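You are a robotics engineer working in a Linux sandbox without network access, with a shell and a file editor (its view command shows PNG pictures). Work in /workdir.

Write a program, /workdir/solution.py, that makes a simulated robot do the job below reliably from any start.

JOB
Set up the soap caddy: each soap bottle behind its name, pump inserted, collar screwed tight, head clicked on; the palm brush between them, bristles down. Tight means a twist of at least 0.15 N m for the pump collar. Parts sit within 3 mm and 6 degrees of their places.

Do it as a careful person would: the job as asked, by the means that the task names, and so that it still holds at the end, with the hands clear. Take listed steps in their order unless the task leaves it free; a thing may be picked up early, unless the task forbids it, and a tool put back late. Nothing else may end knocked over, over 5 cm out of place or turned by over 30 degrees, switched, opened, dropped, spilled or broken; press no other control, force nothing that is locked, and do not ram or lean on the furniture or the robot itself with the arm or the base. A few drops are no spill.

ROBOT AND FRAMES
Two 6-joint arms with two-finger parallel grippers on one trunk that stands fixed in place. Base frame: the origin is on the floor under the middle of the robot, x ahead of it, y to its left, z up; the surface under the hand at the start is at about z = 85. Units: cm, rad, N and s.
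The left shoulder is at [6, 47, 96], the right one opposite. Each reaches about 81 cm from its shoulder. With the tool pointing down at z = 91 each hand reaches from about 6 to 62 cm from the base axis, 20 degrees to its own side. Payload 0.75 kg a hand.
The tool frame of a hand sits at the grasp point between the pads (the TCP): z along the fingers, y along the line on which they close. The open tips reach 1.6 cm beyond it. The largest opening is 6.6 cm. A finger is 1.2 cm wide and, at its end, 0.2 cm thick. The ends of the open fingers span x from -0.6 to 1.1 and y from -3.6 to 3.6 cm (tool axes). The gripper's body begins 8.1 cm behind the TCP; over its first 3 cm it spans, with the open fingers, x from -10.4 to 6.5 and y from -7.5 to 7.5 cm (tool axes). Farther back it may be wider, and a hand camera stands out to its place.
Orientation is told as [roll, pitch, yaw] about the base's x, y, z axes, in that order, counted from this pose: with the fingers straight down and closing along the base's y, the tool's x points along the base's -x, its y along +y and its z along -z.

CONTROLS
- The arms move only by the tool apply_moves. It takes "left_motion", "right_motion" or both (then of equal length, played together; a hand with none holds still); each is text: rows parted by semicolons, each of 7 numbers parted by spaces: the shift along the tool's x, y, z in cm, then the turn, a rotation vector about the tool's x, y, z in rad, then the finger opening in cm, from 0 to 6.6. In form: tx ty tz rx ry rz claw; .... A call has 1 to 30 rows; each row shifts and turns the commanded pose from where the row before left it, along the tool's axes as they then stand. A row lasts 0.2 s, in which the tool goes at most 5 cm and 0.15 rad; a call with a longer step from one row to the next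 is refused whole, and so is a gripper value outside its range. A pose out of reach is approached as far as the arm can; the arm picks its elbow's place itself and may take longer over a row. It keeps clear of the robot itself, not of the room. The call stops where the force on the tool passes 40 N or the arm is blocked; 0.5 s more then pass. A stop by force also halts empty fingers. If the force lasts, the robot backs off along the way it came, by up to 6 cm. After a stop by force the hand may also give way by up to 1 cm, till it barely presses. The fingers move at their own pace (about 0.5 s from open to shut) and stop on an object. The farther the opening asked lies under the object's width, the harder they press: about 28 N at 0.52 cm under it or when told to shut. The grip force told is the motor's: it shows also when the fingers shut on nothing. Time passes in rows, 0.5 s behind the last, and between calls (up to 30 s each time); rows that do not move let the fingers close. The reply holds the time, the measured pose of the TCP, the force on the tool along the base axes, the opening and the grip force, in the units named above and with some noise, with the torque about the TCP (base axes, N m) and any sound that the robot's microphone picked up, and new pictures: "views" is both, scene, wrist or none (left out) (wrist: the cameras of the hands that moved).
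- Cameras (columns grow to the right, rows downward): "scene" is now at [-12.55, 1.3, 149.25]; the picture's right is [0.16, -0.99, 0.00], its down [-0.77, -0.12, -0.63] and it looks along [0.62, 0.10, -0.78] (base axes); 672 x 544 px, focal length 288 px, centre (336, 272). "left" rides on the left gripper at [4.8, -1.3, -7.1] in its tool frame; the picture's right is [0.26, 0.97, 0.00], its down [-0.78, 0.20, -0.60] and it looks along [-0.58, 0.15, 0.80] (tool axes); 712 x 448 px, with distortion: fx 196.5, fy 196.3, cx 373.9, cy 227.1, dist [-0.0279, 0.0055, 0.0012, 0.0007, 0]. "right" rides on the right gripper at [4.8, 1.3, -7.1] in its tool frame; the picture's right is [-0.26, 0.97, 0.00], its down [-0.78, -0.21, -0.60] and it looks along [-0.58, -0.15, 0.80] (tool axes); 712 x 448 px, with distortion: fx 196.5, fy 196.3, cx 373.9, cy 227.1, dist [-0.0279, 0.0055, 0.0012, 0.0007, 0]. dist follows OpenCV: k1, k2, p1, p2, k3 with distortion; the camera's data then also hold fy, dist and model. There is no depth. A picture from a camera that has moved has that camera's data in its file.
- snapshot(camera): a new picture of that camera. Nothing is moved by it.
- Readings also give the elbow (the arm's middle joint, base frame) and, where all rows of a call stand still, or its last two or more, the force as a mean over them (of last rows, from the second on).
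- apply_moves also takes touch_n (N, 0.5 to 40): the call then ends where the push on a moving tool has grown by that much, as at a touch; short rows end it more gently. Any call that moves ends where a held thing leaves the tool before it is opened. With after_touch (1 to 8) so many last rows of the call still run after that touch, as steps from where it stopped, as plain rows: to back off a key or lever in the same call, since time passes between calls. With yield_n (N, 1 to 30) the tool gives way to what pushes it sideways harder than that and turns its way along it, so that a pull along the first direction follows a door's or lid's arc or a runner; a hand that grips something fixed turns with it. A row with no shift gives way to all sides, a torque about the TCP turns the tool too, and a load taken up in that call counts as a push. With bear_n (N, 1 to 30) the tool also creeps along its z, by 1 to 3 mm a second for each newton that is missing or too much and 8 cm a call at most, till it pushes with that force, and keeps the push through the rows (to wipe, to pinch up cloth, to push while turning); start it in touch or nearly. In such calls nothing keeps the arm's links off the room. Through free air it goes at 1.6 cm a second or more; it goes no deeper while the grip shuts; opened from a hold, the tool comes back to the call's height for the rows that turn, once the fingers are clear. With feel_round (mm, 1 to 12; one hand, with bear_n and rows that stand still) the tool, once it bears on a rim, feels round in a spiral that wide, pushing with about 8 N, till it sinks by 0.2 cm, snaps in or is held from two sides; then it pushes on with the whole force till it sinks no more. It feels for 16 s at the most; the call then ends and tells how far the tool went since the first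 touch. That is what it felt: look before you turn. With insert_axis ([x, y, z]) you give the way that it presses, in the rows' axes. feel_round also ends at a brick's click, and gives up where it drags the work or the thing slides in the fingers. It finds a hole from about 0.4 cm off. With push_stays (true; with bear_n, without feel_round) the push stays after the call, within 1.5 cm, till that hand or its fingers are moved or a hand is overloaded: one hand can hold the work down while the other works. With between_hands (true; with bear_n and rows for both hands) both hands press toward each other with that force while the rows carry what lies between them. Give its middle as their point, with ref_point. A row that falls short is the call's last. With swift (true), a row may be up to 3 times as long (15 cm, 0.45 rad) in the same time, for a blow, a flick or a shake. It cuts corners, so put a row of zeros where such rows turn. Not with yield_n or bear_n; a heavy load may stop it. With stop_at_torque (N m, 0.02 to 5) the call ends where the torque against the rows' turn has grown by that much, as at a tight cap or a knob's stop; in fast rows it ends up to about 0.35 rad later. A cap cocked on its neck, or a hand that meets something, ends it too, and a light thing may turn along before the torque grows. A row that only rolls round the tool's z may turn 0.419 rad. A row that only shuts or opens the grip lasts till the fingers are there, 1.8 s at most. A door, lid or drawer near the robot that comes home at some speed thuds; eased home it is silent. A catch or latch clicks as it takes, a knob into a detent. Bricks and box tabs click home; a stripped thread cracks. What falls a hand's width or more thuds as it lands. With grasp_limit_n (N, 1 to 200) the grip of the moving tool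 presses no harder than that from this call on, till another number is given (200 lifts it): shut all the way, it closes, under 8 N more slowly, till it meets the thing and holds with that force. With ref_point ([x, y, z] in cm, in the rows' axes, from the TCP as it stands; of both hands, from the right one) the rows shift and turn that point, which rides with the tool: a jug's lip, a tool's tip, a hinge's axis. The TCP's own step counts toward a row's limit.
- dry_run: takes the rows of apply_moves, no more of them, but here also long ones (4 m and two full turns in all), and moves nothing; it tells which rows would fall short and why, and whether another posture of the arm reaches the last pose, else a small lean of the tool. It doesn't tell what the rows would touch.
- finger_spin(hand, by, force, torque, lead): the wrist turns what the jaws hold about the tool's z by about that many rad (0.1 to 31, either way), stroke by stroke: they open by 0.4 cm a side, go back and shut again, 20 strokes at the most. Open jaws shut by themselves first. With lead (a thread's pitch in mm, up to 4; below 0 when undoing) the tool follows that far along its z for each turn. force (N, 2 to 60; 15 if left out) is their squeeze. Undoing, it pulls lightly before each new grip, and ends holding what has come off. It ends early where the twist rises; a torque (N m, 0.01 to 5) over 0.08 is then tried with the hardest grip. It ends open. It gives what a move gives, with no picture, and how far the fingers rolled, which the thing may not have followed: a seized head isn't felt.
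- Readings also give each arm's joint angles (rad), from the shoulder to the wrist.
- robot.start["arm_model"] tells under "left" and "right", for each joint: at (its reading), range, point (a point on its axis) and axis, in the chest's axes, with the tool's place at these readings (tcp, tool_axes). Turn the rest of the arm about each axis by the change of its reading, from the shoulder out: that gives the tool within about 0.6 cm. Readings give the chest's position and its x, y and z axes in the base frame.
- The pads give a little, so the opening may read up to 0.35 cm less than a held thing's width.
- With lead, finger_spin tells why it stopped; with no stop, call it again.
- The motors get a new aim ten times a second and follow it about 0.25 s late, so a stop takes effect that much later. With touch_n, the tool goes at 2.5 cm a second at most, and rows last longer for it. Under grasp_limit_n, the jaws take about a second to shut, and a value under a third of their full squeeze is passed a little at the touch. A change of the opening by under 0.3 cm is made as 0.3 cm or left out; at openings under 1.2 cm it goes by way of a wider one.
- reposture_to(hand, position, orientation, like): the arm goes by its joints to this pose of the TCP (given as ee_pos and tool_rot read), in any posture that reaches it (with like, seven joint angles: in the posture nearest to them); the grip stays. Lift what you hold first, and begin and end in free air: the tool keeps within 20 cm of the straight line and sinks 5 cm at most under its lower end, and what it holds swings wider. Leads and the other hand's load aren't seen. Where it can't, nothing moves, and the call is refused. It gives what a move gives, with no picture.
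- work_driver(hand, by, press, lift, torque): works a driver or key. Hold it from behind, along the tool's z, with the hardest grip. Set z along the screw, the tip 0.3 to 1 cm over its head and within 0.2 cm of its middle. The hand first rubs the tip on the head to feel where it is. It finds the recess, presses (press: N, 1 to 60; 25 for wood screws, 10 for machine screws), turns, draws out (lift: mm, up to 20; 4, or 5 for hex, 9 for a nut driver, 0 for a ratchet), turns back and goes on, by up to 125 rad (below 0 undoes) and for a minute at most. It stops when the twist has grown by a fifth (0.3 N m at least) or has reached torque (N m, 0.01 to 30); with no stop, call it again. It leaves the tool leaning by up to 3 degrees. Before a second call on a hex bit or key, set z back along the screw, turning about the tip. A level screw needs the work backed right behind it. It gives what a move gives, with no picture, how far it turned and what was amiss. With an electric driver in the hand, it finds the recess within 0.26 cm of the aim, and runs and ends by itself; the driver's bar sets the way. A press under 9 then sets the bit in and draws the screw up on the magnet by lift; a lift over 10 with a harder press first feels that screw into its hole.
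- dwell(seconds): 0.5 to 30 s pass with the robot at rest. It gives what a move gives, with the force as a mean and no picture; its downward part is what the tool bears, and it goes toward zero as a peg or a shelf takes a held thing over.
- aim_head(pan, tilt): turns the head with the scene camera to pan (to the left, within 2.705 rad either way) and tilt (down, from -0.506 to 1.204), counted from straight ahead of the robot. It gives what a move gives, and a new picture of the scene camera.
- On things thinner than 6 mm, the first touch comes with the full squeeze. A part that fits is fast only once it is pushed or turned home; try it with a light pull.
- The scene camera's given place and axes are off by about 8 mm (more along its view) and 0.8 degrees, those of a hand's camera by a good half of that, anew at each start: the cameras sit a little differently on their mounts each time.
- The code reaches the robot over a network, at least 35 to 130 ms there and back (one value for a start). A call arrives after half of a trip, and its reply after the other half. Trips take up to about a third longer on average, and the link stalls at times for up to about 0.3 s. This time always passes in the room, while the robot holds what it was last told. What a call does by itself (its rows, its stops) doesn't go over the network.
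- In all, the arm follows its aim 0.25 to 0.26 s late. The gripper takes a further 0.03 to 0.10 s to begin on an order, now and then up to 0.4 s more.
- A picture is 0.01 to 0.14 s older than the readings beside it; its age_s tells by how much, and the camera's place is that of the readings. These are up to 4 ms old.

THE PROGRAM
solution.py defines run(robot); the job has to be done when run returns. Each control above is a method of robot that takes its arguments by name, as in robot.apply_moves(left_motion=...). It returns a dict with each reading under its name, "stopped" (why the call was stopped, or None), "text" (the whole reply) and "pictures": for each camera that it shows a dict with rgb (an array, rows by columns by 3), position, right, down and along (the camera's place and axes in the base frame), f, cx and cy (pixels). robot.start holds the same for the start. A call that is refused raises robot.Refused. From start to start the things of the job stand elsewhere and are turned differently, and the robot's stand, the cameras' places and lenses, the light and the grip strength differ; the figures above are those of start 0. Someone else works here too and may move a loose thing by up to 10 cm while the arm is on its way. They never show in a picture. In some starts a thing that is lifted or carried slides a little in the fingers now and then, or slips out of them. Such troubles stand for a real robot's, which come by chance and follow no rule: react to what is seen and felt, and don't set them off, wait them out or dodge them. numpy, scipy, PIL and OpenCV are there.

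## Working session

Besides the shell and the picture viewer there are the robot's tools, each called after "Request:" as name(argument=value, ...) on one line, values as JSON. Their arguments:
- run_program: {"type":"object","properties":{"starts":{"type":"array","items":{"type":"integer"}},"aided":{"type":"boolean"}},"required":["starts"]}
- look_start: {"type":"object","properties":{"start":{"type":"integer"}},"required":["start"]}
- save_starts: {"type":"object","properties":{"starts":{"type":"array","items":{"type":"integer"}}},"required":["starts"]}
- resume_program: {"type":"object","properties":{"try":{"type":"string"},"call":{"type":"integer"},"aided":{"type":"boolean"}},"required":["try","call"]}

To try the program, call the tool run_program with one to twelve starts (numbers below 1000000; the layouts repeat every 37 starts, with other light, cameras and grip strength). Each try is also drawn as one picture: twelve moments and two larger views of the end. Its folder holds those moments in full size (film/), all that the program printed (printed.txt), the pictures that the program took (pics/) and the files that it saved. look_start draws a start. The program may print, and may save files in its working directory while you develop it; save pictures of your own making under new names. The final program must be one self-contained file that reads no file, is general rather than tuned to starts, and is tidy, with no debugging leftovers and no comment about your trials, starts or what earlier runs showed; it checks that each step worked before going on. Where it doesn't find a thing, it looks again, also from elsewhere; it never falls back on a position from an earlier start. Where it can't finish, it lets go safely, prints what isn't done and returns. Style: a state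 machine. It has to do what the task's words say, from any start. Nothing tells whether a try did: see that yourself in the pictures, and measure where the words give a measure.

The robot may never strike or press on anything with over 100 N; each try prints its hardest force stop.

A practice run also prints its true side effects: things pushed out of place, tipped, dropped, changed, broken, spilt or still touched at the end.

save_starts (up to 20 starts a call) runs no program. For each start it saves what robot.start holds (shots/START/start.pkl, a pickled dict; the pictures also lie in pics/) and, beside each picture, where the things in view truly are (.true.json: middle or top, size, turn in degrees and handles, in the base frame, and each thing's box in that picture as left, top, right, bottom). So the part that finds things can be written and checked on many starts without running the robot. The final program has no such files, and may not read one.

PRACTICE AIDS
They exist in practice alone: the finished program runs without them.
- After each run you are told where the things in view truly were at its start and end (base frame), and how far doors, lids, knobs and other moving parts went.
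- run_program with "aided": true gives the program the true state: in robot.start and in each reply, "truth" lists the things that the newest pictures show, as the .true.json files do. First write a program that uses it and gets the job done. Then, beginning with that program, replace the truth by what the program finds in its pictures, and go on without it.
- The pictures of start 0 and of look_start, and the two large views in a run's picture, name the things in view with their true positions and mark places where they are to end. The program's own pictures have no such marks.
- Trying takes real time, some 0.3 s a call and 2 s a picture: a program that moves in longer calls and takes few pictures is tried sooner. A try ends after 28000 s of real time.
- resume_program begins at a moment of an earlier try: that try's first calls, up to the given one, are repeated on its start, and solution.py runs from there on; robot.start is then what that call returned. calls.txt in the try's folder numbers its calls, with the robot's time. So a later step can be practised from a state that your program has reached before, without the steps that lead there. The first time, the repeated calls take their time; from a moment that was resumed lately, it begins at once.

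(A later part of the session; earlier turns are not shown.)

```bash
cd /workdir && cat src/c_things.py src/d_calib.py
```

```text
# ---------------------------------------------------------------- things

class Colour(NamedTuple):
    """Log ratios of red and of blue to green, the brightness at which it starts, and a telling channel mix."""
    red: tuple
    blue: tuple
    bright: tuple
    mix: tuple = (0.25, 0.5, 0.25)


WHITE = Colour((-0.1, 0.16), (-0.24, 0.08), (85, 130))
CHROME = Colour((-0.25, 0.3), (-0.4, 0.2), (65, 115))
GREEN = Colour((-1.5, -0.35), (-0.75, -0.25), (30, 50), (-1.5, 1.5, 0.0))
ORANGE = Colour((0.36, 0.8), (-2.0, -0.68), (50, 80), (1.0, 0.0, -1.0))
YELLOW = Colour((0.02, 0.26), (-1.1, -0.62), (60, 90), (0.5, 0.5, -1.0))
WOOD = Colour((0.16, 0.36), (-0.58, -0.28), (42, 68), (1.0, 0.0, -1.25))


class Shape:
    """A body of revolution (heights and radii) with boxes on it (middle and half size), in its own axes.

    rings: edges on its end faces (height, radius, and whether the face lies inside or outside).
    two_way: it may be darker or brighter than what is behind it. bright_top: only its top stands out."""

    def __init__(self, colour, profile=(), boxes=(), rings=(), two_way=False, bright_top=False):
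        self.colour, self.rings, self.two_way, self.bright_top = colour, rings, two_way, bright_top
        self.boxes = np.array(boxes, float).reshape(-1, 2, 3)
        self.profile = np.array([(profile[0][0], 0), *profile, (profile[-1][0], 0)] if profile else []).reshape(-1, 2)
        around = np.linspace(0, 2 * np.pi, 12, endpoint=False)
        self.pieces = [np.vstack([circle(z, r, around) for z, r in np.linspace(a, b, int(norm(b - a) / 1.5) + 2)])
                       for a, b in zip(self.profile, self.profile[1:]) if b[0] > a[0]]
        self.pieces += [box_points(middle, half, 1.5) for middle, half in self.boxes]
        self.skin = np.unique(np.vstack(self.pieces).round(3), axis=0)
        self.height = self.skin[:, 2].max()
        self.radius = np.linalg.norm(self.skin[:, :2], axis=1).max()

    def distance(self, points):
        """Signed distance of points from the surface."""
        nearest = np.full(len(points), np.inf)
        if len(self.profile):
            flat = np.c_[points[:, 2], np.hypot(points[:, 0], points[:, 1])]
            offsets, edges = flat[:, None] - self.profile[:-1], np.diff(self.profile, axis=0)
            share = np.clip((offsets * edges).sum(-1) / (edges ** 2).sum(-1), 0, 1)
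            nearest = np.sqrt(((offsets - share[..., None] * edges) ** 2).sum(-1).min(1))
            nearest[flat[:, 1] < np.interp(flat[:, 0], *self.profile.T, left=-1, right=-1)] *= -1
        for middle, half in self.boxes:
            beyond = np.abs(points - middle) - half
            nearest = np.minimum(nearest, np.linalg.norm(np.maximum(beyond, 0), axis=1) + np.minimum(beyond.max(1), 0))
        return nearest

    def outline(self, eye, step):
        """Points, tangents and outward directions of the edges that show from the eye."""
        rings = [arc(z, r, np.arange(0, 2 * np.pi, step / r), (0, way)) for z, r, way in self.rings
                 if self.bright_top or unit(eye - z * UP)[2] * (z - self.height / 2) > 0.1]
        parts = [box_outline(eye, middle, half, step, self.bright_top) for middle, half in self.boxes]
        if self.bright_top:
            return join(parts + rings)
        points, tangents, outward = join(parts + list(revolved_outline(self.profile, eye, step)))
        beside, sight = points + 0.12 * outward, unit(eye - points)
        line = beside[:, None] + np.linspace(-1, 1, 41)[:, None] ** 3 * 11 * sight[:, None]
        bare = self.distance(line.reshape(-1, 3)).reshape(line.shape[:2]).min(1) > 0
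        return join([(points[bare], tangents[bare], outward[bare])] + rings)


def join(outlines):
    return tuple(np.vstack(column) for column in zip([NOTHING] * 3, *outlines))


def circle(z, radius, angles):
    return np.c_[radius * np.cos(angles), radius * np.sin(angles), np.full(len(angles), z)]


def arc(z, radius, angles, normal):
    return circle(z, radius, angles), circle(0, 1, angles + np.pi / 2), circle(*normal, angles)


def box_points(middle, half, step):
    """Points on the faces of a box."""
    grid = np.stack(np.meshgrid(*[np.linspace(-1, 1, int(2 * size / step) + 2) for size in half]), -1).reshape(-1, 3)
    return middle + grid[np.abs(grid).max(1) > 0.999] * half


def box_outline(eye, middle, half, step, whole_top):
    """The silhouette of a box, and if asked all edges of its top face."""
    eye, parts = eye - middle, []
    for a in range(3):
        b, c = (a + 1) % 3, (a + 2) % 3
        along = np.arange(-half[a] + step * 0.7, half[a] - step / 2, step)
        for sign_b, sign_c in ((-1, -1), (-1, 1), (1, -1), (1, 1)):
            corner = sign_b * np.eye(3)[b] + sign_c * np.eye(3)[c]
            on_top = whole_top and corner[2] > 0
            if on_top or (sign_b * eye[b] > half[b]) != (sign_c * eye[c] > half[c]):
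                parts.append(np.broadcast_arrays(middle + corner * half + along[:, None] * np.eye(3)[a],
                                                 np.eye(3)[a], unit(corner - on_top * UP)))
    return join(parts)


def revolved_outline(profile, eye, step):
    edges = np.diff(profile, axis=0)
    normals = unit(np.c_[-edges[:, 1], edges[:, 0]])
    away, toward = norm(eye[:2]), np.arctan2(eye[1], eye[0])
    for k, ((z, r), edge, (lift, flare)) in enumerate(zip(profile, edges, normals)):
        cosine = (r - lift * (eye[2] - z) / flare) / away if flare > 1e-3 else 2.0
        if abs(cosine) < 1:
            shares = np.arange(step / 2, norm(edge), step)[:, None] / norm(edge)
            for angle in toward + np.array([[-1], [1]]) * np.arccos(cosine):
                along = circle(*edge, angle)
                yield (circle(z, r, angle) + shares * along, np.repeat(unit(along), len(shares), 0),
                       np.repeat(circle(lift, flare, angle), len(shares), 0))
        if k:
            angles = np.arange(0, 2 * np.pi, step / r)
            sight = eye - circle(z, r, angles)
            below, above = ((circle(*normal, angles) * sight).sum(1) > 0 for normal in normals[k - 1:k + 1])
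            yield arc(z, r, angles[below != above], unit(normals[k - 1] + normals[k]))


BOTTLE_PROFILE = [(0.0, 2.5), (0.15, 2.6), (8.3, 2.6), (9.35, 2.48), (10.2, 1.3), (11.48, 1.3), (11.58, 1.2)]
SHAPES = {
    "caddy": Shape(WHITE, boxes=[[(0, 0, 1.55), (10.98, 3.49, 1.39)]], bright_top=True),
    "stand": Shape(WHITE, boxes=[[(0, 0, 0.25), (5.5, 3.0, 0.25)], [(0, 0, 9.1), (5.5, 1.8, 0.3)],
                                 [(5.3, 0, 4.6), (0.2, 1.8, 4.3)], [(-5.3, 0, 4.6), (0.2, 1.8, 4.3)]], two_way=True),
    "scrubber": Shape(YELLOW, boxes=[[(0, 0, 3.0), (7.9, 2.6, 0.6)], [(0, 0, 5.9), (6.0, 1.1, 2.3)]]),
    "dish bottle": Shape(GREEN, BOTTLE_PROFILE),
    "hand bottle": Shape(ORANGE, BOTTLE_PROFILE),
    "brush": Shape(WOOD, [(0.0, 2.05), (3.1, 2.25), (4.25, 1.2), (4.6, 1.2), (5.9, 1.65), (6.9, 1.6), (7.4, 1.0)]),
    "collar": Shape(CHROME, [(0.0, 1.7), (1.8, 1.7)], rings=[(1.8, 1.68, 1), (1.8, 0.58, -1)], bright_top=True),
    "fallen collar": Shape(CHROME, [(0.0, 1.7), (1.8, 1.7)], two_way=True,
                           rings=[(1.8, 1.68, 1), (1.8, 0.58, -1), (0.0, 1.68, 1), (0.0, 1.42, -1)]),
    "head": Shape(WHITE, [(0.0, 1.19), (2.0, 1.19), (2.19, 1.0)], [[(2.28, 0, 1.7), (1.3, 0.38, 0.32)]],
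                  rings=[(0.0, 0.63, -1)], two_way=True),
    "insert": Shape(WHITE, [(0.0, 0.31), (4.7, 0.31), (5.7, 0.75), (8.5, 0.75), (8.5, 1.25), (8.8, 1.25),
                            (8.8, 0.55), (12.0, 0.55), (12.1, 0.46)], two_way=True),
}


class Thing:
    """A thing's kind and pose (the middle of its foot, and its axes), and the things that it carries."""

    turned = 0.0       # how far it has been screwed on
    fast = False       # screwed tight or clicked on
    set_aside = False  # taken from its place to be worked on
    unseen = 0         # how many close looks in a row have missed it
    seat = None        # where its foot belongs in the thing that carries it
    trace = None       # its outline as it showed when a hand took it

    def __init__(self, kind, foot, axes=np.eye(3), fallen=False):
        self.kind, self.foot, self.axes, self.fallen = kind, np.array(foot, float), axes, fallen
        self.carries = []

    def entry_in(self, table):
        return table.get("fallen " * self.fallen + self.kind, table.get(self.kind))

    @property
    def shape(self):
        return self.entry_in(SHAPES)

    def at(self, local):
        return self.foot + np.asarray(local, float) @ self.axes.T

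    def local(self, points):
        return (points - self.foot) @ self.axes

    def on_axis(self, height):
        return self.at([0, 0, height])

    def middle(self):
        return self.on_axis(self.shape.height / 2)

    def surface(self):
        return self.at(self.shape.skin)

    def lowest(self):
        return self.surface()[:, 2].min()

    def tilt(self):
        return float(np.arccos(np.clip(self.axes[2, 2], -1, 1)))

    def family(self):
        return [self] + [thing for child in self.carries for thing in child.family()]

    def part(self, kind):
        return next((thing for thing in self.family() if thing.kind == kind), None)

    def part_at(self, seat):
        return next((part for part in self.carries if norm(part.seat - seat) < 1.5), None)

    def place(self, foot, axes):
        """Give the thing a new pose; what it carries goes along, and back to the middle of its seat."""
        for child in self.carries:
            child.place(foot + axes @ child.seat, axes @ self.axes.T @ child.axes)
        self.foot, self.axes = foot, axes

    def straighten(self, foot):
        self.place(foot, about_z(np.arctan2(self.axes[1, 0], self.axes[0, 0]) * bool(len(self.shape.boxes))))

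    def take(self, part, seat):
        """Carry a part, upright, in a seat."""
        self.carries = [other for other in self.carries if other is not part] + [part]
        part.seat, part.fallen = np.array(seat, float), False
        part.straighten(self.at(seat))

    def moved(self, shift=(0, 0, 0), rotation=np.eye(3), pivot=None):
        """A bare copy, shifted, and turned about a height on its axis."""
        other, centre = copy(self), self.middle() if pivot is None else self.on_axis(pivot)
        other.foot, other.axes = centre + shift + rotation @ (self.foot - centre), rotation @ self.axes
        other.carries = []
        return other

    def cover(self, view):
        """Mask of the pixels that the thing takes up in a view."""
        return np.any([view.cover(self.at(piece), 2) for piece in self.shape.pieces], 0)

    def distance(self, points, within):
        """Signed distance of points from the thing, capped at a limit."""
        local, distances = self.local(points), np.zeros(points.shape[:-1]) + within
        near = ((np.hypot(local[..., 0], local[..., 1]) < self.shape.radius + within)
                & (np.abs(local[..., 2] - self.shape.height / 2) < self.shape.height / 2 + within))
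        distances[near] = np.minimum(self.shape.distance(local[near]), distances[near])
        return distances

    def outline(self, view, others=(), step=None):
        """The edges that show in a view, less those that other things hide."""
        step = step or max(0.1, min(0.4, self.shape.radius / 8))
        edges = self.trace or self.shape.outline(self.local(view.position), step)
        points, tangents, outward = (part @ self.axes.T for part in edges)
        points = points + self.foot
        sight = view.position - points
        depths = np.minimum(0.2 + np.linspace(0, 5, 56) ** 2, np.linalg.norm(sight, axis=1)[:, None])
        line = (points + 0.1 * outward)[:, None] + depths[..., None] * unit(sight)[:, None]
        # Below its middle, chrome mirrors the counter and does not stand out from it.
        bare = (points[:, 2] > self.middle()[2] - 0.3) | (self.shape.colour is not CHROME)
        for other in others:
            bare &= other.distance(line, 0.2).min(1) > 0.1
        return points[bare], tangents[bare], outward[bare]


# ---------------------------------------------------------------- fitting things to pictures

def find_edges(image, pixels, normals, reach, two_way):
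    """Strongest fall (or change) of the image along each normal: the edge pixels and their contrast."""
    steps = np.arange(-reach - 1.5, reach + 1.51, 0.5)
    profile = sample(image, pixels[:, None] + steps[None, :, None] * normals[:, None])
    fall, steps = profile[:, :-4] - profile[:, 4:], steps[2:-2]
    if two_way:
        fall = np.sqrt(np.mean(fall ** 2, -1))
    peaks = fall[:, 1:-1] * (fall[:, 1:-1] >= np.maximum(fall[:, :-2], fall[:, 2:]))
    rows, best = np.arange(len(pixels)), np.argmax(peaks * np.exp(-0.5 * (steps[1:-1] / reach) ** 2), 1)
    before, peak, after = (fall[rows, best + k] for k in range(3))
    shift = steps[best + 1] + 0.25 * np.clip((before - after) / np.minimum(before - 2 * peak + after, -1e-6), -2, 2)
    return pixels + shift[:, None] * normals, peaks[rows, best]


def in_picture(view, outline):
    """The part of an outline that is in a picture, thinned out to what its pixels resolve."""
    spaced = np.unique((view.project(outline[0]) / 1.5).round() @ [10000, 1], return_index=True)[1]
    return [part[spaced[view.sees(outline[0][spaced])]] for part in outline]


def match_edges(view, thing, others, reach, contrast=10):
    """Match a thing's outline to edges. Returns points with their edge pixels and normals, and how many are in view."""
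    points, tangents, outward = in_picture(view, thing.outline(view, others))
    pixels, normals = view.outline(points, tangents, outward)
    two_way = thing.shape.two_way or bool(thing.trace)
    image = view.colour if two_way else view.tint(thing.shape.colour)
    edges, strength = find_edges(image, pixels, normals, reach, two_way)
    good = (strength > contrast) & (sample(view.free, edges) > 0.99)
    return (points[good], edges[good], normals[good]), len(points)


def misfit_of(view, points, edges, normals):
    """How many pixels each point lies outside its edge, and the gradient of that in space."""
    pixels = view.project(points)
    gradient = [((view.project(points + 0.01 * axis) - pixels) * normals).sum(1) * 100 for axis in np.eye(3)]
    return ((pixels - edges) * normals).sum(1), np.stack(gradient, 1)


def traced(thing, view):
    """A bare copy of a thing, with an outline that is bent to the edges which it shows in a view."""
    points, tangents, outward = in_picture(view, thing.outline(view, thing.family()[1:], 0.06))
    pixels, normals = view.outline(points, tangents, outward)
    edges, strength = find_edges(view.colour, pixels, normals, 4, True)
    misfit, gradient = misfit_of(view, points, edges, normals)
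    points = points - gradient * (misfit / (gradient ** 2).sum(1))[:, None]
    good = (strength > 12) & ((sample(view.grain(0.3), edges) * doubled(*normals.T)).sum(1) > 0.15)
    other = thing.moved()
    other.trace = thing.local(points[good]), tangents[good] @ thing.axes, outward[good] @ thing.axes
    return other


def robust_weights(misfit, scale):
    return 1.0 / (1.0 + (misfit / scale) ** 2)


def uncovered(view, things):
    """The usable part of a picture, less what these things take up."""
    free = view.free.copy()
    for thing in things:
        free[thing.cover(view)] = 0
    return free


def search(view, free, trials, extent):
    """Shift trial poses of a thing over a level range. Returns scored poses, best first, that don't overlap."""
    shape, distance = trials[0].shape, norm(trials[0].middle() - view.position)
    pixel = distance / view.focal[0]
    step = max(min(0.4, max(extent) / 15), shape.radius / 12 * min(1, max(extent) / 4), 1.3 * pixel)
    shifts = np.array(list(product(*(step * np.arange(-(size // step), size // step + 1) for size in extent), [0])))
    like, blur, edgewise = view.likeness(shape.colour), max(0.7, 0.5 * step / pixel), trials[0].fallen
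    field, body = (view.grain(0.6 * blur) if edgewise else -slope_of(like, blur)) * free[..., None], like * free
    found = []
    for trial in trials:
        points, _, outward = trial.outline(view)
        core = (points - 0.3 * outward)[::max(1, len(points) // 14)]
        fill = sample(body, view.project(core + shifts[:, None])).mean(1)
        hopeful, fill = shifts[fill > 0.2], fill[fill > 0.2]
        tiles = np.round(hopeful / (distance / (3 if edgewise else 6))) @ [1000, 1, 0]
        for tile in np.unique(tiles):
            group = hopeful[tiles == tile]
            outline = trial.moved(group.mean(0)).outline(view, step=max(2.5 * pixel, shape.radius / 10))
            if len(outline[0]) < 6:
                continue
            pixels = view.project(outline[0] + (group - group.mean(0))[:, None])
            normals = view.outline(*outline)[1]
            falls = (sample(field, pixels) * (doubled(*normals.T) if edgewise else normals)).sum(-1)
            scores = 0.8 * np.clip(falls, -0.5, 0.9).mean(1) + 0.2 * fill[tiles == tile]
            found += [(scores[k], trial, group[k]) for k in np.argsort(-scores)[:25]]
    best = []
    for score, trial, shift in sorted(found, key=lambda entry: -entry[0])[:1500]:
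        if len(best) < 6 and all(norm(trial.middle() + shift - other.middle()) > 3.0 for _, other in best):
            best.append((float(score), trial.moved(shift)))
    return best


def support(thing, views, others):
    """How well the views bear a pose out, from 0 to 1: by its edges, its colour, and how much of it they show."""
    edges, colours, shown = [], [], []
    for view in views:
        outline = in_picture(view, thing.outline(view, others, 0.15))
        pixels, normals = view.outline(*outline)
        misses = np.linalg.norm(find_edges(view.colour, pixels, normals, 3, True)[0] - pixels, axis=1)
        edges.append((sample(view.grain(0.3), pixels) * doubled(*normals.T)).sum(1) * robust_weights(misses, 1.5))
        colours.append(sample(view.likeness(thing.shape.colour), view.project(outline[0] - 0.3 * outline[2])))
        shown.append(min(1.0, 4 * len(pixels) / len(thing.outline(view, (), 0.15)[0])))
    edge, colour = (np.concatenate(values).sum() / max(1, sum(map(len, values))) for values in (edges, colours))
    return edge * ramp(colour, 0.0, 0.4) * min(1.0, 1.4 * np.mean(shown))


def narrowing(first):
    """How many pixels away edges are sought, round by round."""
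    return [reach for reach in (18, 13, 9, 6, 4, 3, 2, 2) if reach <= first]


def fit(thing, views, others, spread, frame=np.eye(3), pivot=None, reaches=narrowing(6)):
    """Settle a copy of a thing on the edges in the views. Returns the share of its outline that fits, and the copy.

    spread: how far it may shift along, and turn about, the frame's axes; it turns about the height pivot.
    The share is low if the last view disagrees, since the thing may have been moved after the others."""
    spread = np.r_[spread, 0.3] + 1e-5
    change, share = np.zeros(7), 0.0
    for reach in reaches:
        normal, pull, seen, met = np.diag(spread ** -2.0), change / spread ** 2, 0, 0
        centre = thing.middle() if pivot is None else thing.on_axis(pivot)
        for view in views:
            matches, count = match_edges(view, thing, others, reach)
            points, (misfit, gradient) = matches[0], misfit_of(view, *matches)
            misfit = misfit + change[6]
            jacobian = np.c_[gradient @ frame, cross(points - centre, gradient) @ frame, np.ones(len(points))]
            weighted = jacobian.T * robust_weights(misfit, reach / 3) * 0.5
            normal, pull = normal + weighted @ jacobian, pull + weighted @ misfit
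            seen, met = seen + count, met + (np.abs(misfit) < 1.3).sum()
        step = -np.linalg.solve(normal, pull)
        thing = thing.moved(frame @ step[:3], turn(frame @ step[3:6]), pivot)
        latest = (np.abs(misfit) < 1.3).sum() / count if count > 25 else 1.0
        change, share = change + step, min(met / max(seen, 25), latest + 0.2)
    return share, thing


# ---------------------------------------------------------------- calibration

ERROR_SPREAD = np.r_[[0.02, 0.015, 0.015, 0.04, 0.04, 0.04], [1.0] * 3, [0.4, 0.4, 0.7], [0.008] * 3]


def rough_match(view, caddy, spread):
    """Match the caddy's outline to edges by one turn of the camera. Returns points, edge pixels and normals."""
    slope = slope_of(view.tint(WHITE), 2.0) * view.free[..., None]
    outline = caddy.outline(view, step=0.6)
    normals, local = view.outline(*outline)[1], view.local(outline[0])
    angles, sight = np.arange(-spread, spread + 1e-6, 0.012), unit(view.local(caddy.middle()))
    swings = Rotation.from_rotvec([(a, b, 0) for a, b in product(angles, angles)]).as_matrix()
    rolls = np.linspace(-0.6, 0.6, 9) * spread
    pixels = view.pixels(local @ np.vstack([turn(roll * sight) @ swings for roll in rolls]))
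    falls = np.clip(-(sample(slope, pixels) * normals).sum(-1), -10, 60)
    best = np.argmax(falls.sum(1))
    good = falls[best] > 15
    return outline[0][good], pixels[best, good], normals[good]


def lock_on_caddy(view, caddy):
    """Turn and shift a view's camera till the caddy's outline lies on its edges. Returns the share that fits."""
    origin, prior, matches, share = view.position, np.diag([2.0] * 3 + [100.0] * 3), rough_match(view, caddy, 0.04), 0.0
    for reach in (20, 5, 4, 3, 2, 2):
        misfit, gradient = misfit_of(view, *matches)
        jacobian = -np.c_[gradient, cross(matches[0] - view.position, gradient)]
        weighted = jacobian.T * robust_weights(misfit, reach / 3)
        pull = weighted @ misfit + prior @ np.r_[view.position - origin, 0, 0, 0]
        step = -np.linalg.solve(weighted @ jacobian + prior, pull)
        view.position, view.axes = view.position + step[:3], turn(step[3:]) @ view.axes
        matches, seen = match_edges(view, caddy, (), min(reach, 4), 18)
        share = (np.abs(misfit_of(view, *matches)[0]) < 1).sum() / max(seen, 70)
    return share


def error_jacobian(arm, joints, points, gradient):
    """How the misfit of points that stand in the room changes with the arm's errors."""
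    (_, axes, pivots, hinges), camera = arm.true_chain(joints), arm.camera_pose(joints)[0]
    by_joints = np.stack([(cross(hinge, points - pivot) * gradient).sum(1) for pivot, hinge in zip(pivots, hinges)], 1)
    return -np.c_[by_joints, gradient, gradient @ axes, cross(points - camera, gradient) @ axes]


def telling_postures(arm, postures, marks, count):
    """The postures whose views of the marks tell most about the arm's errors, in an order that keeps the ways short."""
    lessons = []
    for joints in postures:
        points = marks[in_view(arm, joints, marks)]
        sights = points - arm.camera_pose(joints)[0]
        gradient = across(sights) / np.linalg.norm(sights, axis=1)[:, None, None]
        jacobian = 100 * error_jacobian(arm, joints, np.repeat(points, 3, 0), gradient.reshape(-1, 3))
        lessons.append(jacobian.T @ jacobian / len(marks))
    lessons, known, chosen = np.array(lessons), np.diag(ERROR_SPREAD ** -2.0), []
    for _ in range(min(count, len(postures))):
        gains = np.linalg.slogdet(known + lessons)[1]
        gains[chosen] = -np.inf
        chosen.append(int(np.argmax(gains)))
        known = known + lessons[chosen[-1]]
    ordered = [max(chosen, key=lambda k: in_view(arm, postures[k], marks).sum())]
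    while len(ordered) < len(chosen):
        ordered.append(min(set(chosen) - set(ordered), key=lambda k: np.abs(postures[k] - postures[ordered[-1]]).max()))
    return postures[ordered]


class Calibration:
    """Finds both arms' errors and the caddy's place from hand-camera views of the caddy."""

    def __init__(self, arms, caddy, views):
        self.arms, self.caddy, self.first_caddy, self.views = arms, caddy, caddy.moved(), views
        # For each arm its errors and the bias of its camera's edges; then the caddy's shift and turn.
        self.state, self.spread = np.zeros(35), np.r_[ERROR_SPREAD, 0.3, ERROR_SPREAD, 0.3, 1.5, 1.5, 0.03]
        self.apply()

    def apply(self):
        self.arms[0].errors, self.arms[1].errors = self.state[:15], self.state[16:31]
        shift, rotation = np.r_[self.state[32:34], 0], about_z(self.state[34])
        self.caddy.place(self.first_caddy.foot + shift, rotation @ self.first_caddy.axes)
        for view in self.views:
            view.position, view.axes = view.arm.camera_pose(view.joints)

    def solve(self):
        """Match roughly, then ever more closely. Returns the views that agree in the end."""
        for spread in (0.2, 0.06):
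            self.adjust([rough_match(view, self.caddy, spread) for view in self.views], (40, 20, 10, 5, 3))
        for reach in (8, 6, 4, 3, 2, 2, 2):
            matches = [match_edges(view, self.caddy, (), reach, 18)[0] for view in self.views]
            shares = self.adjust(matches, (reach / 3,) * 2)
        return [view for view, share in zip(self.views, shares) if share > 0.75]

    def adjust(self, matches, scales):
        """Gauss-Newton steps over all views. Returns for each view the share of its edges that fit."""
        matches = [(self.caddy.local(points), edges, normals) for points, edges, normals in matches]
        for scale in scales:
            normal, pull, shares = np.diag(self.spread ** -2.0), self.state / self.spread ** 2, []
            for view, (points, edges, normals) in zip(self.views, matches):
                first, points = 16 * self.arms.index(view.arm), self.caddy.at(points)
                misfit, gradient = misfit_of(view, points, edges, normals)
                misfit, jacobian = misfit + self.state[first + 15], np.zeros((len(points), 35))
                jacobian[:, first:first + 15] = error_jacobian(view.arm, view.joints, points, gradient)
                jacobian[:, first + 15] = 1.0
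                jacobian[:, 32:] = np.c_[gradient[:, :2], cross(points - self.caddy.foot, gradient)[:, 2]]
                weighted = jacobian.T * robust_weights(misfit, scale) * 2.0 / max(1.0, scale) ** 2
                normal, pull = normal + weighted @ jacobian, pull + weighted @ misfit
                shares.append((np.abs(misfit) < 1).sum() / max(len(misfit), 40))
            self.state = self.state - np.linalg.solve(normal, pull)
            self.apply()
        return shares
```

```bash
cd /workdir && cat src/e_plan.py
```

```text
# ---------------------------------------------------------------- planning

HAND_BOXES = np.array([[(-0.5, 0, -8.5), (3.5, 7.5, 1.2)], [(4.75, 0, -8.2), (1.75, 2.5, 1.3)],
                       [(-6.7, 0, -11.6), (3.7, 2.2, 1.9)], [(0, 0, -15), (3, 3, 5.3)]])
NEAR_LIMIT, FAR_LIMIT = 32.0, 69.0
BACK_OFF = 8.0
# How far up, and how far back toward the shoulder, a route may begin or end.
DETOURS = ((5, 0), (10, 0), (6, 7), (16, 0), (13, 10), (22, 14))
SPINS = np.radians(np.arange(-180, 180, 10))
LEANS = (0.0, 0.25, 0.45, 0.65, 0.85, 1.05, 1.25, 1.45, 1.65)
FALLEN_LEANS = [way * lean for lean in np.arange(0.25, 2.7, 0.2) for way in (1, -1)]


class Grip(NamedTuple):
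    """Where and how the fingers take a part."""
    height: float   # of the gripped point on the part's axis
    pad: tuple      # where that point lies in the tool's axes
    width: float    # the opening read while the part is held
    opening: float  # the opening with which the fingers come and go
    lean: float     # the best angle between the tool and the part's axis; None to pinch the part's end faces

    def hold(self, lean):
        axes = leaning(0, lean) if self.lean else about(0, np.sign(lean) * np.pi / 2)
        return Hold(self, self.height * UP - axes @ self.pad, axes)

    def leans(self, fallen):
        """The leans that are worth trying, each with its cost."""
        if not self.lean:
            return [(0.0, 1), (0.0, -1)]
        return [(1.5 * abs(abs(lean) - self.lean), lean) for lean in (FALLEN_LEANS if fallen else LEANS)]


class Hold(NamedTuple):
    """The pose of the TCP, and the direction of the held thing's top, in the axes of that thing or of its spot."""
    grip: Grip
    point: np.ndarray
    axes: np.ndarray
    top: np.ndarray = UP

    def spun(self, angles):
        return Hold(self.grip, *(about_z(angles) @ part for part in self[1:]))

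    def tipped(self, angle):
        """The axes of the held thing when it is tipped about the line on which the fingers close."""
        return turn(-angle * np.sign(self.axes[2, 0]) * self.axes[:, 1])

    def laid(self, axes, shape):
        """The hold as seen from a spot on which the thing rests with these axes."""
        origin = np.r_[axes[:2, 2] * shape.height / 2, (shape.skin @ axes[2]).min()]
        return Hold(self.grip, axes @ self.point - origin, axes @ self.axes, axes[:, 2])

    def tool_on(self, thing):
        return thing.at(self.point), thing.axes @ self.axes

    def thing_at(self, point, axes):
        return point - axes @ self.axes.T @ self.point, axes @ self.axes.T


BOTTLE_GRIP = Grip(7.2, (0.35, 0, 0.2), 5.0, OPEN, 0.55)
COLLAR_GRIP = Grip(1.25, (0.3, 0, 0.8), 3.3, 5.0, 0.35)
FALLEN_BOTTLE_GRIPS = [Grip(height, (0.35, 0, 0.4), 5.0, OPEN, 1.05) for height in (7.0, 4.5, 2.0)] + [
    Grip(10.8, (0.3, 0, 0.6), 2.5, 4.2, 1.05)]
# The first grip of a part is the one with which it can be seated.
GRIPS = {
    "dish bottle": [BOTTLE_GRIP],
    "hand bottle": [BOTTLE_GRIP],
    "insert": [Grip(10.9, (0.3, 0, 0.7), 0.8, 3.2, 0.5)],
    "collar": [COLLAR_GRIP],
    "head": [Grip(1.4, (0.3, 0, 0.7), 2.3, 4.2, 0.35)],
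    "brush": [Grip(6.1, (0.3, 0, 0.5), 3.1, 5.0, 0.8)],
    "fallen dish bottle": FALLEN_BOTTLE_GRIPS,
    "fallen hand bottle": FALLEN_BOTTLE_GRIPS,
    "fallen insert": [Grip(10.6, (0.3, 0, 0.9), 0.9, 2.6, 0.85), Grip(7.0, (0.3, 0, 0.9), 1.3, 2.8, 1.55),
                      Grip(3.5, (0.3, 0, 1.2), 0.6, 2.2, 1.55)],
    "fallen collar": [Grip(0.9, (0.3, 0, 0.9), 3.3, 4.8, 0.85), Grip(0.9, (0.3, 0, 1.2), 1.7, 3.2, None)],
    # A fallen head is turned over between the tip of its spout and its back.
    "fallen head": [Grip(1.55, (0.3, 1.2, 0.9), 4.6, 6.2, 0.85), Grip(1.55, (0.3, -1.2, 0.9), 4.6, 6.2, 0.85),
                    Grip(1.1, (0.3, 0, 0.9), 2.1, 3.6, None)],
    "fallen brush": [Grip(6.1, (0.3, 0, 0.6), 3.1, 4.8, 1.05), Grip(2.8, (0.3, 0, 0.5), 4.3, 6.0, 1.25)],
}
# How far a part sinks once it has begun to enter its seat.
DEPTH = {"dish bottle": 2.2, "hand bottle": 2.2, "insert": 8.5, "collar": 4.2, "head": 1.3, "brush": 2.2}


class Approach(NamedTuple):
    """A way to a thing: the arm, its hold before the spin about the thing's axis, and the way back."""
    cost: float
    arm: Arm
    hold: Hold
    spin: float
    away: np.ndarray

    def spun_hold(self):
        return self.hold.spun(self.spin)

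    def tool_on(self, thing, back=0.0):
        point, axes = self.spun_hold().tool_on(thing)
        return point + back * self.away, axes


def finger_points(opening):
    sections = [section for near, far, count in zip(FINGER, FINGER[1:], (4, 2, 1, 1, 2))
                for section in np.linspace(near, far, count, endpoint=False)]
    corners = np.array([finger_corners(section, opening, side) for section in sections for side in (-1, 1)])
    return np.concatenate([corners, (corners[:, :2] + corners[:, 2:]) / 2], 1).reshape(-1, 3)


def arm_cloud(arm, joints, opening, load=NOTHING):
    """Points on the hand, its load and the forearm, and the room that each of them needs."""
    fingers, body = finger_points(opening), np.vstack([box_points(middle, half, 3.0) for middle, half in HAND_BOXES])
    point, axes, pivots, _ = arm.true_chain(joints)
    hand = point[..., None, :] + np.vstack([fingers, body, load]) @ inverse(axes)
    forearm = np.linspace(pivots[..., 3, :], pivots[..., 2, :], 8, axis=-2)
    needs = np.repeat([0.15, 0.7, 0.3, 4.5], [len(fingers), len(body), len(load), 8])
    return np.concatenate([hand, forearm], -2), needs


def clearance(arm, joints, opening, obstacles, load=NOTHING, partner=None):
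    """Spare room, up to 2 cm, between an arm and the counter, the obstacles and the other arm."""
    cloud, needs = arm_cloud(arm, joints, opening, load)
    distances = np.minimum(cloud[..., 2] - COUNTER + 0.6 * (needs < 0.2), needs + 2)
    for thing in obstacles:
        distances = np.minimum(distances, thing.distance(cloud, needs + 2))
    other, other_needs = partner or arm_cloud(arm.partner, arm.partner.joints, arm.partner.gap)
    near = ((cloud > other.min(0) - 12) & (cloud < other.max(0) + 12)).all(-1)
    gaps, nearest = cKDTree(other).query(cloud[near])
    distances[near] = np.minimum(distances[near], gaps - 1.8 * other_needs[nearest] - 0.2)
    return (distances - needs).min(-1)


def crowding(room):
    return np.where(room > 0, 3 * ramp(room, 1.2, 0) ** 2, np.inf)


def path_strain(arm, paths):
    """The worst strain along each path; infinite where the wrist would have to flip."""
    smooth = (np.abs(np.diff(paths, axis=-2)).max((-1, -2)) < 0.9) & (np.ptp(np.sign(paths[..., 4]), axis=-1) == 0)
    return np.where(smooth, arm.strain(paths).max(-1), np.inf)


def in_view(arm, joints, points):
    """Which of the points the hand's camera would see past the fingers and their load."""
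    position, axes = arm.camera_pose(joints)
    local = (points - position[..., None, :]) @ axes
    return (sample(arm.lens.free, arm.lens.pixels(local)) > 0.99) & (local[..., 2] > 3)


def plan_approach(arm, thing, hold, obstacles, rise, picking):
    """The best way for a hand to come to a thing, or leave it, while the thing can rise straight up."""
    (points, axes), grip = hold.spun(SPINS).tool_on(thing), hold.grip
    best = Approach(np.inf, arm, hold, 0.0, UP)
    for aways in (-axes[..., 2], np.tile(UP, (len(SPINS), 1))):
        shifts = np.stack([back * BACK_OFF * aways + up * rise * UP
                           for back, up in ((1, 0), (0.4, 0), (0, 0), (0, 0.5), (0, 1))], 1)
        paths = arm.solve(points[:, None] + shifts, np.repeat(axes[:, None], 5, 1))
        costs = path_strain(arm, paths) + 0.6 * np.abs(paths[:, 2, 3]) + 0.3 * (paths[:, 2, 5] / np.pi) ** 2
        # What is laid down is easier to take again with its top toward the robot.
        costs += 5 * ramp(hold.spun(SPINS).top[:, 0], 0.0, 0.8)
        if picking:
            position, camera = arm.camera_pose(paths[:, :2])
            sight = np.einsum("nki,nkij->nkj", thing.on_axis(grip.height) - position, camera)
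            costs += 3 * ramp((sight[..., 1] / sight[..., 2]).min(1), -0.7, -1.0)
            shut = finger_points(grip.width + 1.2) @ inverse(axes) + points[:, None]
            costs += 3 * ramp(thing.distance(shut, 1.0).min(1), 0.2, -0.2)
        if picking and thing.kind == "head" and grip.lean:
            spout = axes[..., 1] @ thing.axes[:, 0]
            costs += crowding(30 * (-spout * np.sign(grip.pad[1]) - 0.96) if grip.pad[1] else 2 * (0.7 - np.abs(spout)))
        hopeful = np.flatnonzero(costs < min(best.cost, 50))
        if len(hopeful):
            room = clearance(arm, paths[hopeful], grip.opening, obstacles).min(1)
            if picking:
                room = np.minimum(room, 3 * clearance(arm, paths[hopeful, :3], grip.opening, thing.family()).min(1))
            costs = costs[hopeful] + crowding(room)
            if costs.min() < best.cost:
                k = hopeful[np.argmin(costs)]
                best = Approach(float(costs.min()), arm, hold, SPINS[k], aways[k])
    return best


def plan_picks(arms, part, grips, obstacles, rise):
    """For each hand and hold, the hold's cost and a function that works out the best approach to the part."""
    holds = [(cost, grip.hold(lean)) for grip in grips for cost, lean in grip.leans(part.fallen)]
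    return [(cost, cache(partial(plan_approach, arm, part, hold, obstacles, rise, True)))
            for cost, hold in sorted(holds, key=first_item) for arm in arms]


def plan_transfer(picks, goal, obstacles, rise, lay=lambda hold: hold):
    """The best of the picks that also lets the same hand put the part at the goal, laid there in a given way."""
    best = Approach(np.inf, None, None, 0.0, UP)
    for cost, pick in picks:
        if cost < best.cost:
            cost += pick().cost
        if cost < best.cost:
            cost += plan_approach(pick().arm, goal, lay(pick().spun_hold()), obstacles, rise, False).cost
        if cost < best.cost:
            best = pick()._replace(cost=cost)
    return best


def plan_route(arm, goal, obstacles, load=NOTHING):
    """A joint path to the goal, by way of raised postures where the straight one is crowded."""
    def detours(joints):
        point, axes = arm.pose(joints)
        inward = unit((arm.shoulder - point) * [1, 1, 0])
        shifts = np.array([up * UP + back * inward for up, back in DETOURS])
        if len(load):
            shifts[:, 0] = np.maximum(shifts[:, 0], min(0, NEAR_LIMIT - point[0]))
        postures = arm.postures(point + shifts, np.tile(axes, (len(shifts), 1, 1)), joints)
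        return [joints] + [posture for posture in postures if np.isfinite(arm.strain(posture))]

    routes = [np.array([arm.joints, *stops, goal]) for stops in product(detours(arm.joints), detours(goal))]
    routes.sort(key=lambda route: np.linalg.norm(np.diff(arm.pose(route)[0], axis=0), axis=1).sum())
    best, best_room = None, -np.inf
    for route in routes:
        path = np.vstack([arm.sweep(a, b) for a, b in zip(route, route[1:]) if np.any(a != b)] or [goal])
        steps = np.vstack([arm.joints, path])
        steps = np.insert(steps, range(1, len(steps)), (steps[1:] + steps[:-1]) / 2, axis=0)
        points, room = arm.pose(steps)[0], clearance(arm, steps, arm.span(), obstacles, load)
        room = np.minimum(room, max(FAR_LIMIT, points[0, 0], points[-1, 0]) + 2 - points[:, 0])
        needed = np.min([room[end] + 0.25 * np.linalg.norm(points - points[end], axis=1) for end in (0, -1)], 0)
        spare = np.maximum(room - np.minimum(needed, 1.9), 0.5 * room - 1.2).min()
        if spare > best_room:
            best, best_room = path, spare
        if spare > -0.2:
            break
    if best_room < -1.2 or clearance(arm, goal, arm.span(), obstacles, load) < -0.6:
        arm.mishaps.append(goal)
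        raise Setback("there is no clear route")
    return best


def plan_views_near(arm, point, axes, tilts, marks, obstacles, load):
    """Two postures near a pose, tilted by one of the tilts, from which the camera best fixes the place of the marks."""
    ahead = unit(cross(axes[:, 1], UP))
    frame = np.array([ahead, cross(UP, ahead), UP])
    tilts = np.add(tilts, max(0.0, np.arctan2(axes[:, 2] @ ahead, -axes[2, 2]) - 1.2))
    grid = np.array(list(product((3, 0, -4, -8, -13), (-7, -3.5, 0, 3.5, 7), (0, 3, 7, 11), tilts)))
    tilted = Rotation.from_rotvec(grid[:, 3:] * frame[1]).as_matrix() @ axes
    postures = arm.postures(point + grid[:, :3] @ frame, tilted)
    shares = in_view(arm, postures, marks).mean(-1)
    usable = (arm.strain(postures) < 4) & (shares > 0.3)
    if len(load):
        usable &= arm.pose(postures)[0][:, 0] > min(NEAR_LIMIT, point[0] - 1)
    usable[usable] = clearance(arm, postures[usable], arm.span(), obstacles, load) > 0.8
    if not usable.any():
        raise Setback("the seat cannot be seen from nearby")
    postures, shares, offsets = postures[usable], shares[usable], np.linalg.norm(grid[usable] * [1, 1, 1, 15], axis=1)
    sights = marks.mean(0) - arm.camera_pose(postures)[0]
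    knowledge = across(sights) * (shares ** 2 / np.maximum((sights ** 2).sum(1), 100))[:, None, None]
    doubt = np.linalg.inv(knowledge[:, None] + knowledge + np.diag([1e-5, 1e-5, 4e-4]))
    burdens = 0.025 * offsets + 0.06 * arm.strain(postures)
    costs = np.sqrt(doubt[..., 0, 0] + doubt[..., 1, 1]) * (1 + burdens[:, None] + burdens)
    pair = sorted(set(np.unravel_index(np.argmin(costs), costs.shape)), key=lambda k: -offsets[k])
    return postures[pair]


def lookouts(arm, marks, obstacles, floor, seed=0):
    """Random postures above a floor from which the camera sees most of the marks, and how much of them."""
    random, count = np.random.default_rng(seed), 6000
    points = marks.mean(0) * [1, 1, 0] + random.uniform([-24, -18, floor], [16, 18, floor + 9], (count, 3))
    axes = leaning(arm.heading_to(points) + random.uniform(-0.8, 0.8, count), random.uniform(0, 1.1, count),
                   random.choice([0, 1, 2], count) * random.uniform(-1.6, 1.6, count))
    postures = arm.postures(points, axes)
    postures = postures[(arm.strain(postures) < 1.0) & (points[:, 0] > 20) & (np.abs(postures[:, 3]) < 1.3)]
    shares = in_view(arm, postures, marks).mean(-1)
    ample = np.flatnonzero(shares > 0.8 * shares.max(initial=0))[:400]
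    postures, shares = postures[ample], shares[ample]
    cloud, needs = arm_cloud(arm, postures, OPEN)
    safe = (cloud[..., 2] - needs > floor - 3).all(1) & (cloud[..., 0] < FAR_LIMIT + 2).all(1) & (shares > 0)
    safe &= clearance(arm, postures, OPEN, obstacles) > 1.9
    return postures[safe], shares[safe]


def spread_out(arm, postures, spot, count):
    """Of the postures, the one that looks most steeply at a spot, and others that see it from far apart."""
    sights = unit(arm.camera_pose(postures)[0] - spot)
    chosen = [np.argmax(sights[:, 2])]
    while len(chosen) < count:
        chosen.append(np.argmin((sights @ sights[chosen].T).max(1) + (sights[:, 2] < 0.7)))
    return postures[np.unique(chosen)]


def lookout_behind(arm, marks, outward, obstacles):
    """A posture from which the camera sees marks on a face that is turned away from the robot, or None."""
    random, count = np.random.default_rng(0), 4000
    sights = np.outer(random.uniform(5, 15, count), outward) + random.uniform([0, -9, 14], [0, 9, 22], (count, 3))
    cameras = marks.mean(0) + sights
    axes = leaning(arm.heading_to(cameras) + random.uniform(-0.7, 0.7, count), random.uniform(0, 1.1, count),
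                   random.uniform(-3.0, 3.0, count))
    postures = arm.postures(cameras - axes @ arm.mount()[0], axes)
    merit = in_view(arm, postures, marks).mean(-1) * (unit(sights) @ outward) * (arm.strain(postures) < 2)
    for k in np.argsort(-merit)[:300]:
        cloud, needs = arm_cloud(arm, postures[k], OPEN)
        low, far = (cloud[:, 2] - needs).min() < COUNTER + 11, cloud[:, 0].max() > FAR_LIMIT + 1
        if merit[k] > 0.15 and not low and not far and clearance(arm, postures[k], OPEN, obstacles) > 1.9:
            return postures[k]
    return None


class Twist(NamedTuple):
    """How one hand holds a bottle while the other turns its collar, from a first spin to a last."""
    cost: float
    brace: Approach
    turner: Approach
    last_spin: float


def plan_strokes(arm, collar, obstacles, partner):
    """The best approach for turning a collar clockwise beside the other hand, and the spin at which a stroke ends."""
    room_at = partial(clearance, arm, opening=COLLAR_GRIP.opening, obstacles=obstacles, partner=partner)
    best = Approach(np.inf, arm, None, 0.0, UP), 0.0
    spins = arm.heading_to(collar.foot) + np.radians(np.arange(100, -101, -5))
    for lean in (0.0, 0.3, 0.55, 0.8, 1.0, 1.2):
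        hold = COLLAR_GRIP.hold(lean)
        points, axes = hold.spun(spins).tool_on(collar)
        postures = arm.postures(points, axes)
        costs = arm.strain(postures) + np.where(np.abs(postures[:, 3]) < 1.45, 0, np.inf)
        hopeful = costs < 3.5
        costs[hopeful], costs[~hopeful] = costs[hopeful] + crowding(room_at(postures[hopeful])), np.inf
        jumps = np.abs(np.diff(postures, axis=0)).max(1) > 0.3
        for first in np.flatnonzero(np.isfinite(costs)):
            spans = range(first + 6, min(first + 33, len(spins)))
            cost, last = min(((costs[first:k + 1].max() + 45 / (k - first) + 0.5 * lean, k)
                              for k in spans if not jumps[first:k].any()), default=(np.inf, 0))
            if cost < best[0].cost:
                away = -axes[first, :, 2]
                stops = points[first] + np.outer([0, 3, 6], away)
                path = arm.solve(stops, np.tile(axes[first], (3, 1, 1)), postures[first])
                if np.isfinite(path_strain(arm, path)) and room_at(path).min() > 0:
                    best = Approach(cost, arm, hold, spins[first], away), spins[last]
    return best


def plan_twist(arms, bottle, collar, obstacles):
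    """The best way for one hand to hold a bottle from the side while the other screws its collar on."""
    best, upright = Twist(np.inf, None, None, 0.0), Thing(bottle.kind, bottle.foot)
    bare = [thing for thing in obstacles if thing.kind != "collar" or thing not in bottle.family()]
    for arm, lean in product(arms, (1.1, 1.25, 1.4)):
        hold, options = BOTTLE_GRIP.hold(lean), []
        spins = arm.heading_to(bottle.foot) + np.radians(np.arange(-70, 71, 14))
        for spin, point, axes in zip(spins, *hold.spun(spins).tool_on(upright)):
            path = arm.solve(point - np.outer([7, 3.5, 0], axes[:, 2]), np.tile(axes, (3, 1, 1)))
            cost = 0.6 * float(path_strain(arm, path))
            if cost < best.cost:
                cost += float(crowding(clearance(arm, path, OPEN, [t for t in obstacles if t is not bottle]).min()))
                options.append((Approach(cost, arm, hold, spin, -axes[:, 2]), path[-1]))
        for brace, posture in sorted(options, key=lambda option: option[0].cost)[:4]:
            if brace.cost + 1.4 < best.cost:
                partner = arm_cloud(arm, posture, BOTTLE_GRIP.width)
                turner, last_spin = plan_strokes(arm.partner, collar, bare, partner)
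                if brace.cost + turner.cost < best.cost:
                    best = Twist(brace.cost + turner.cost, brace, turner, last_spin)
    return best
```

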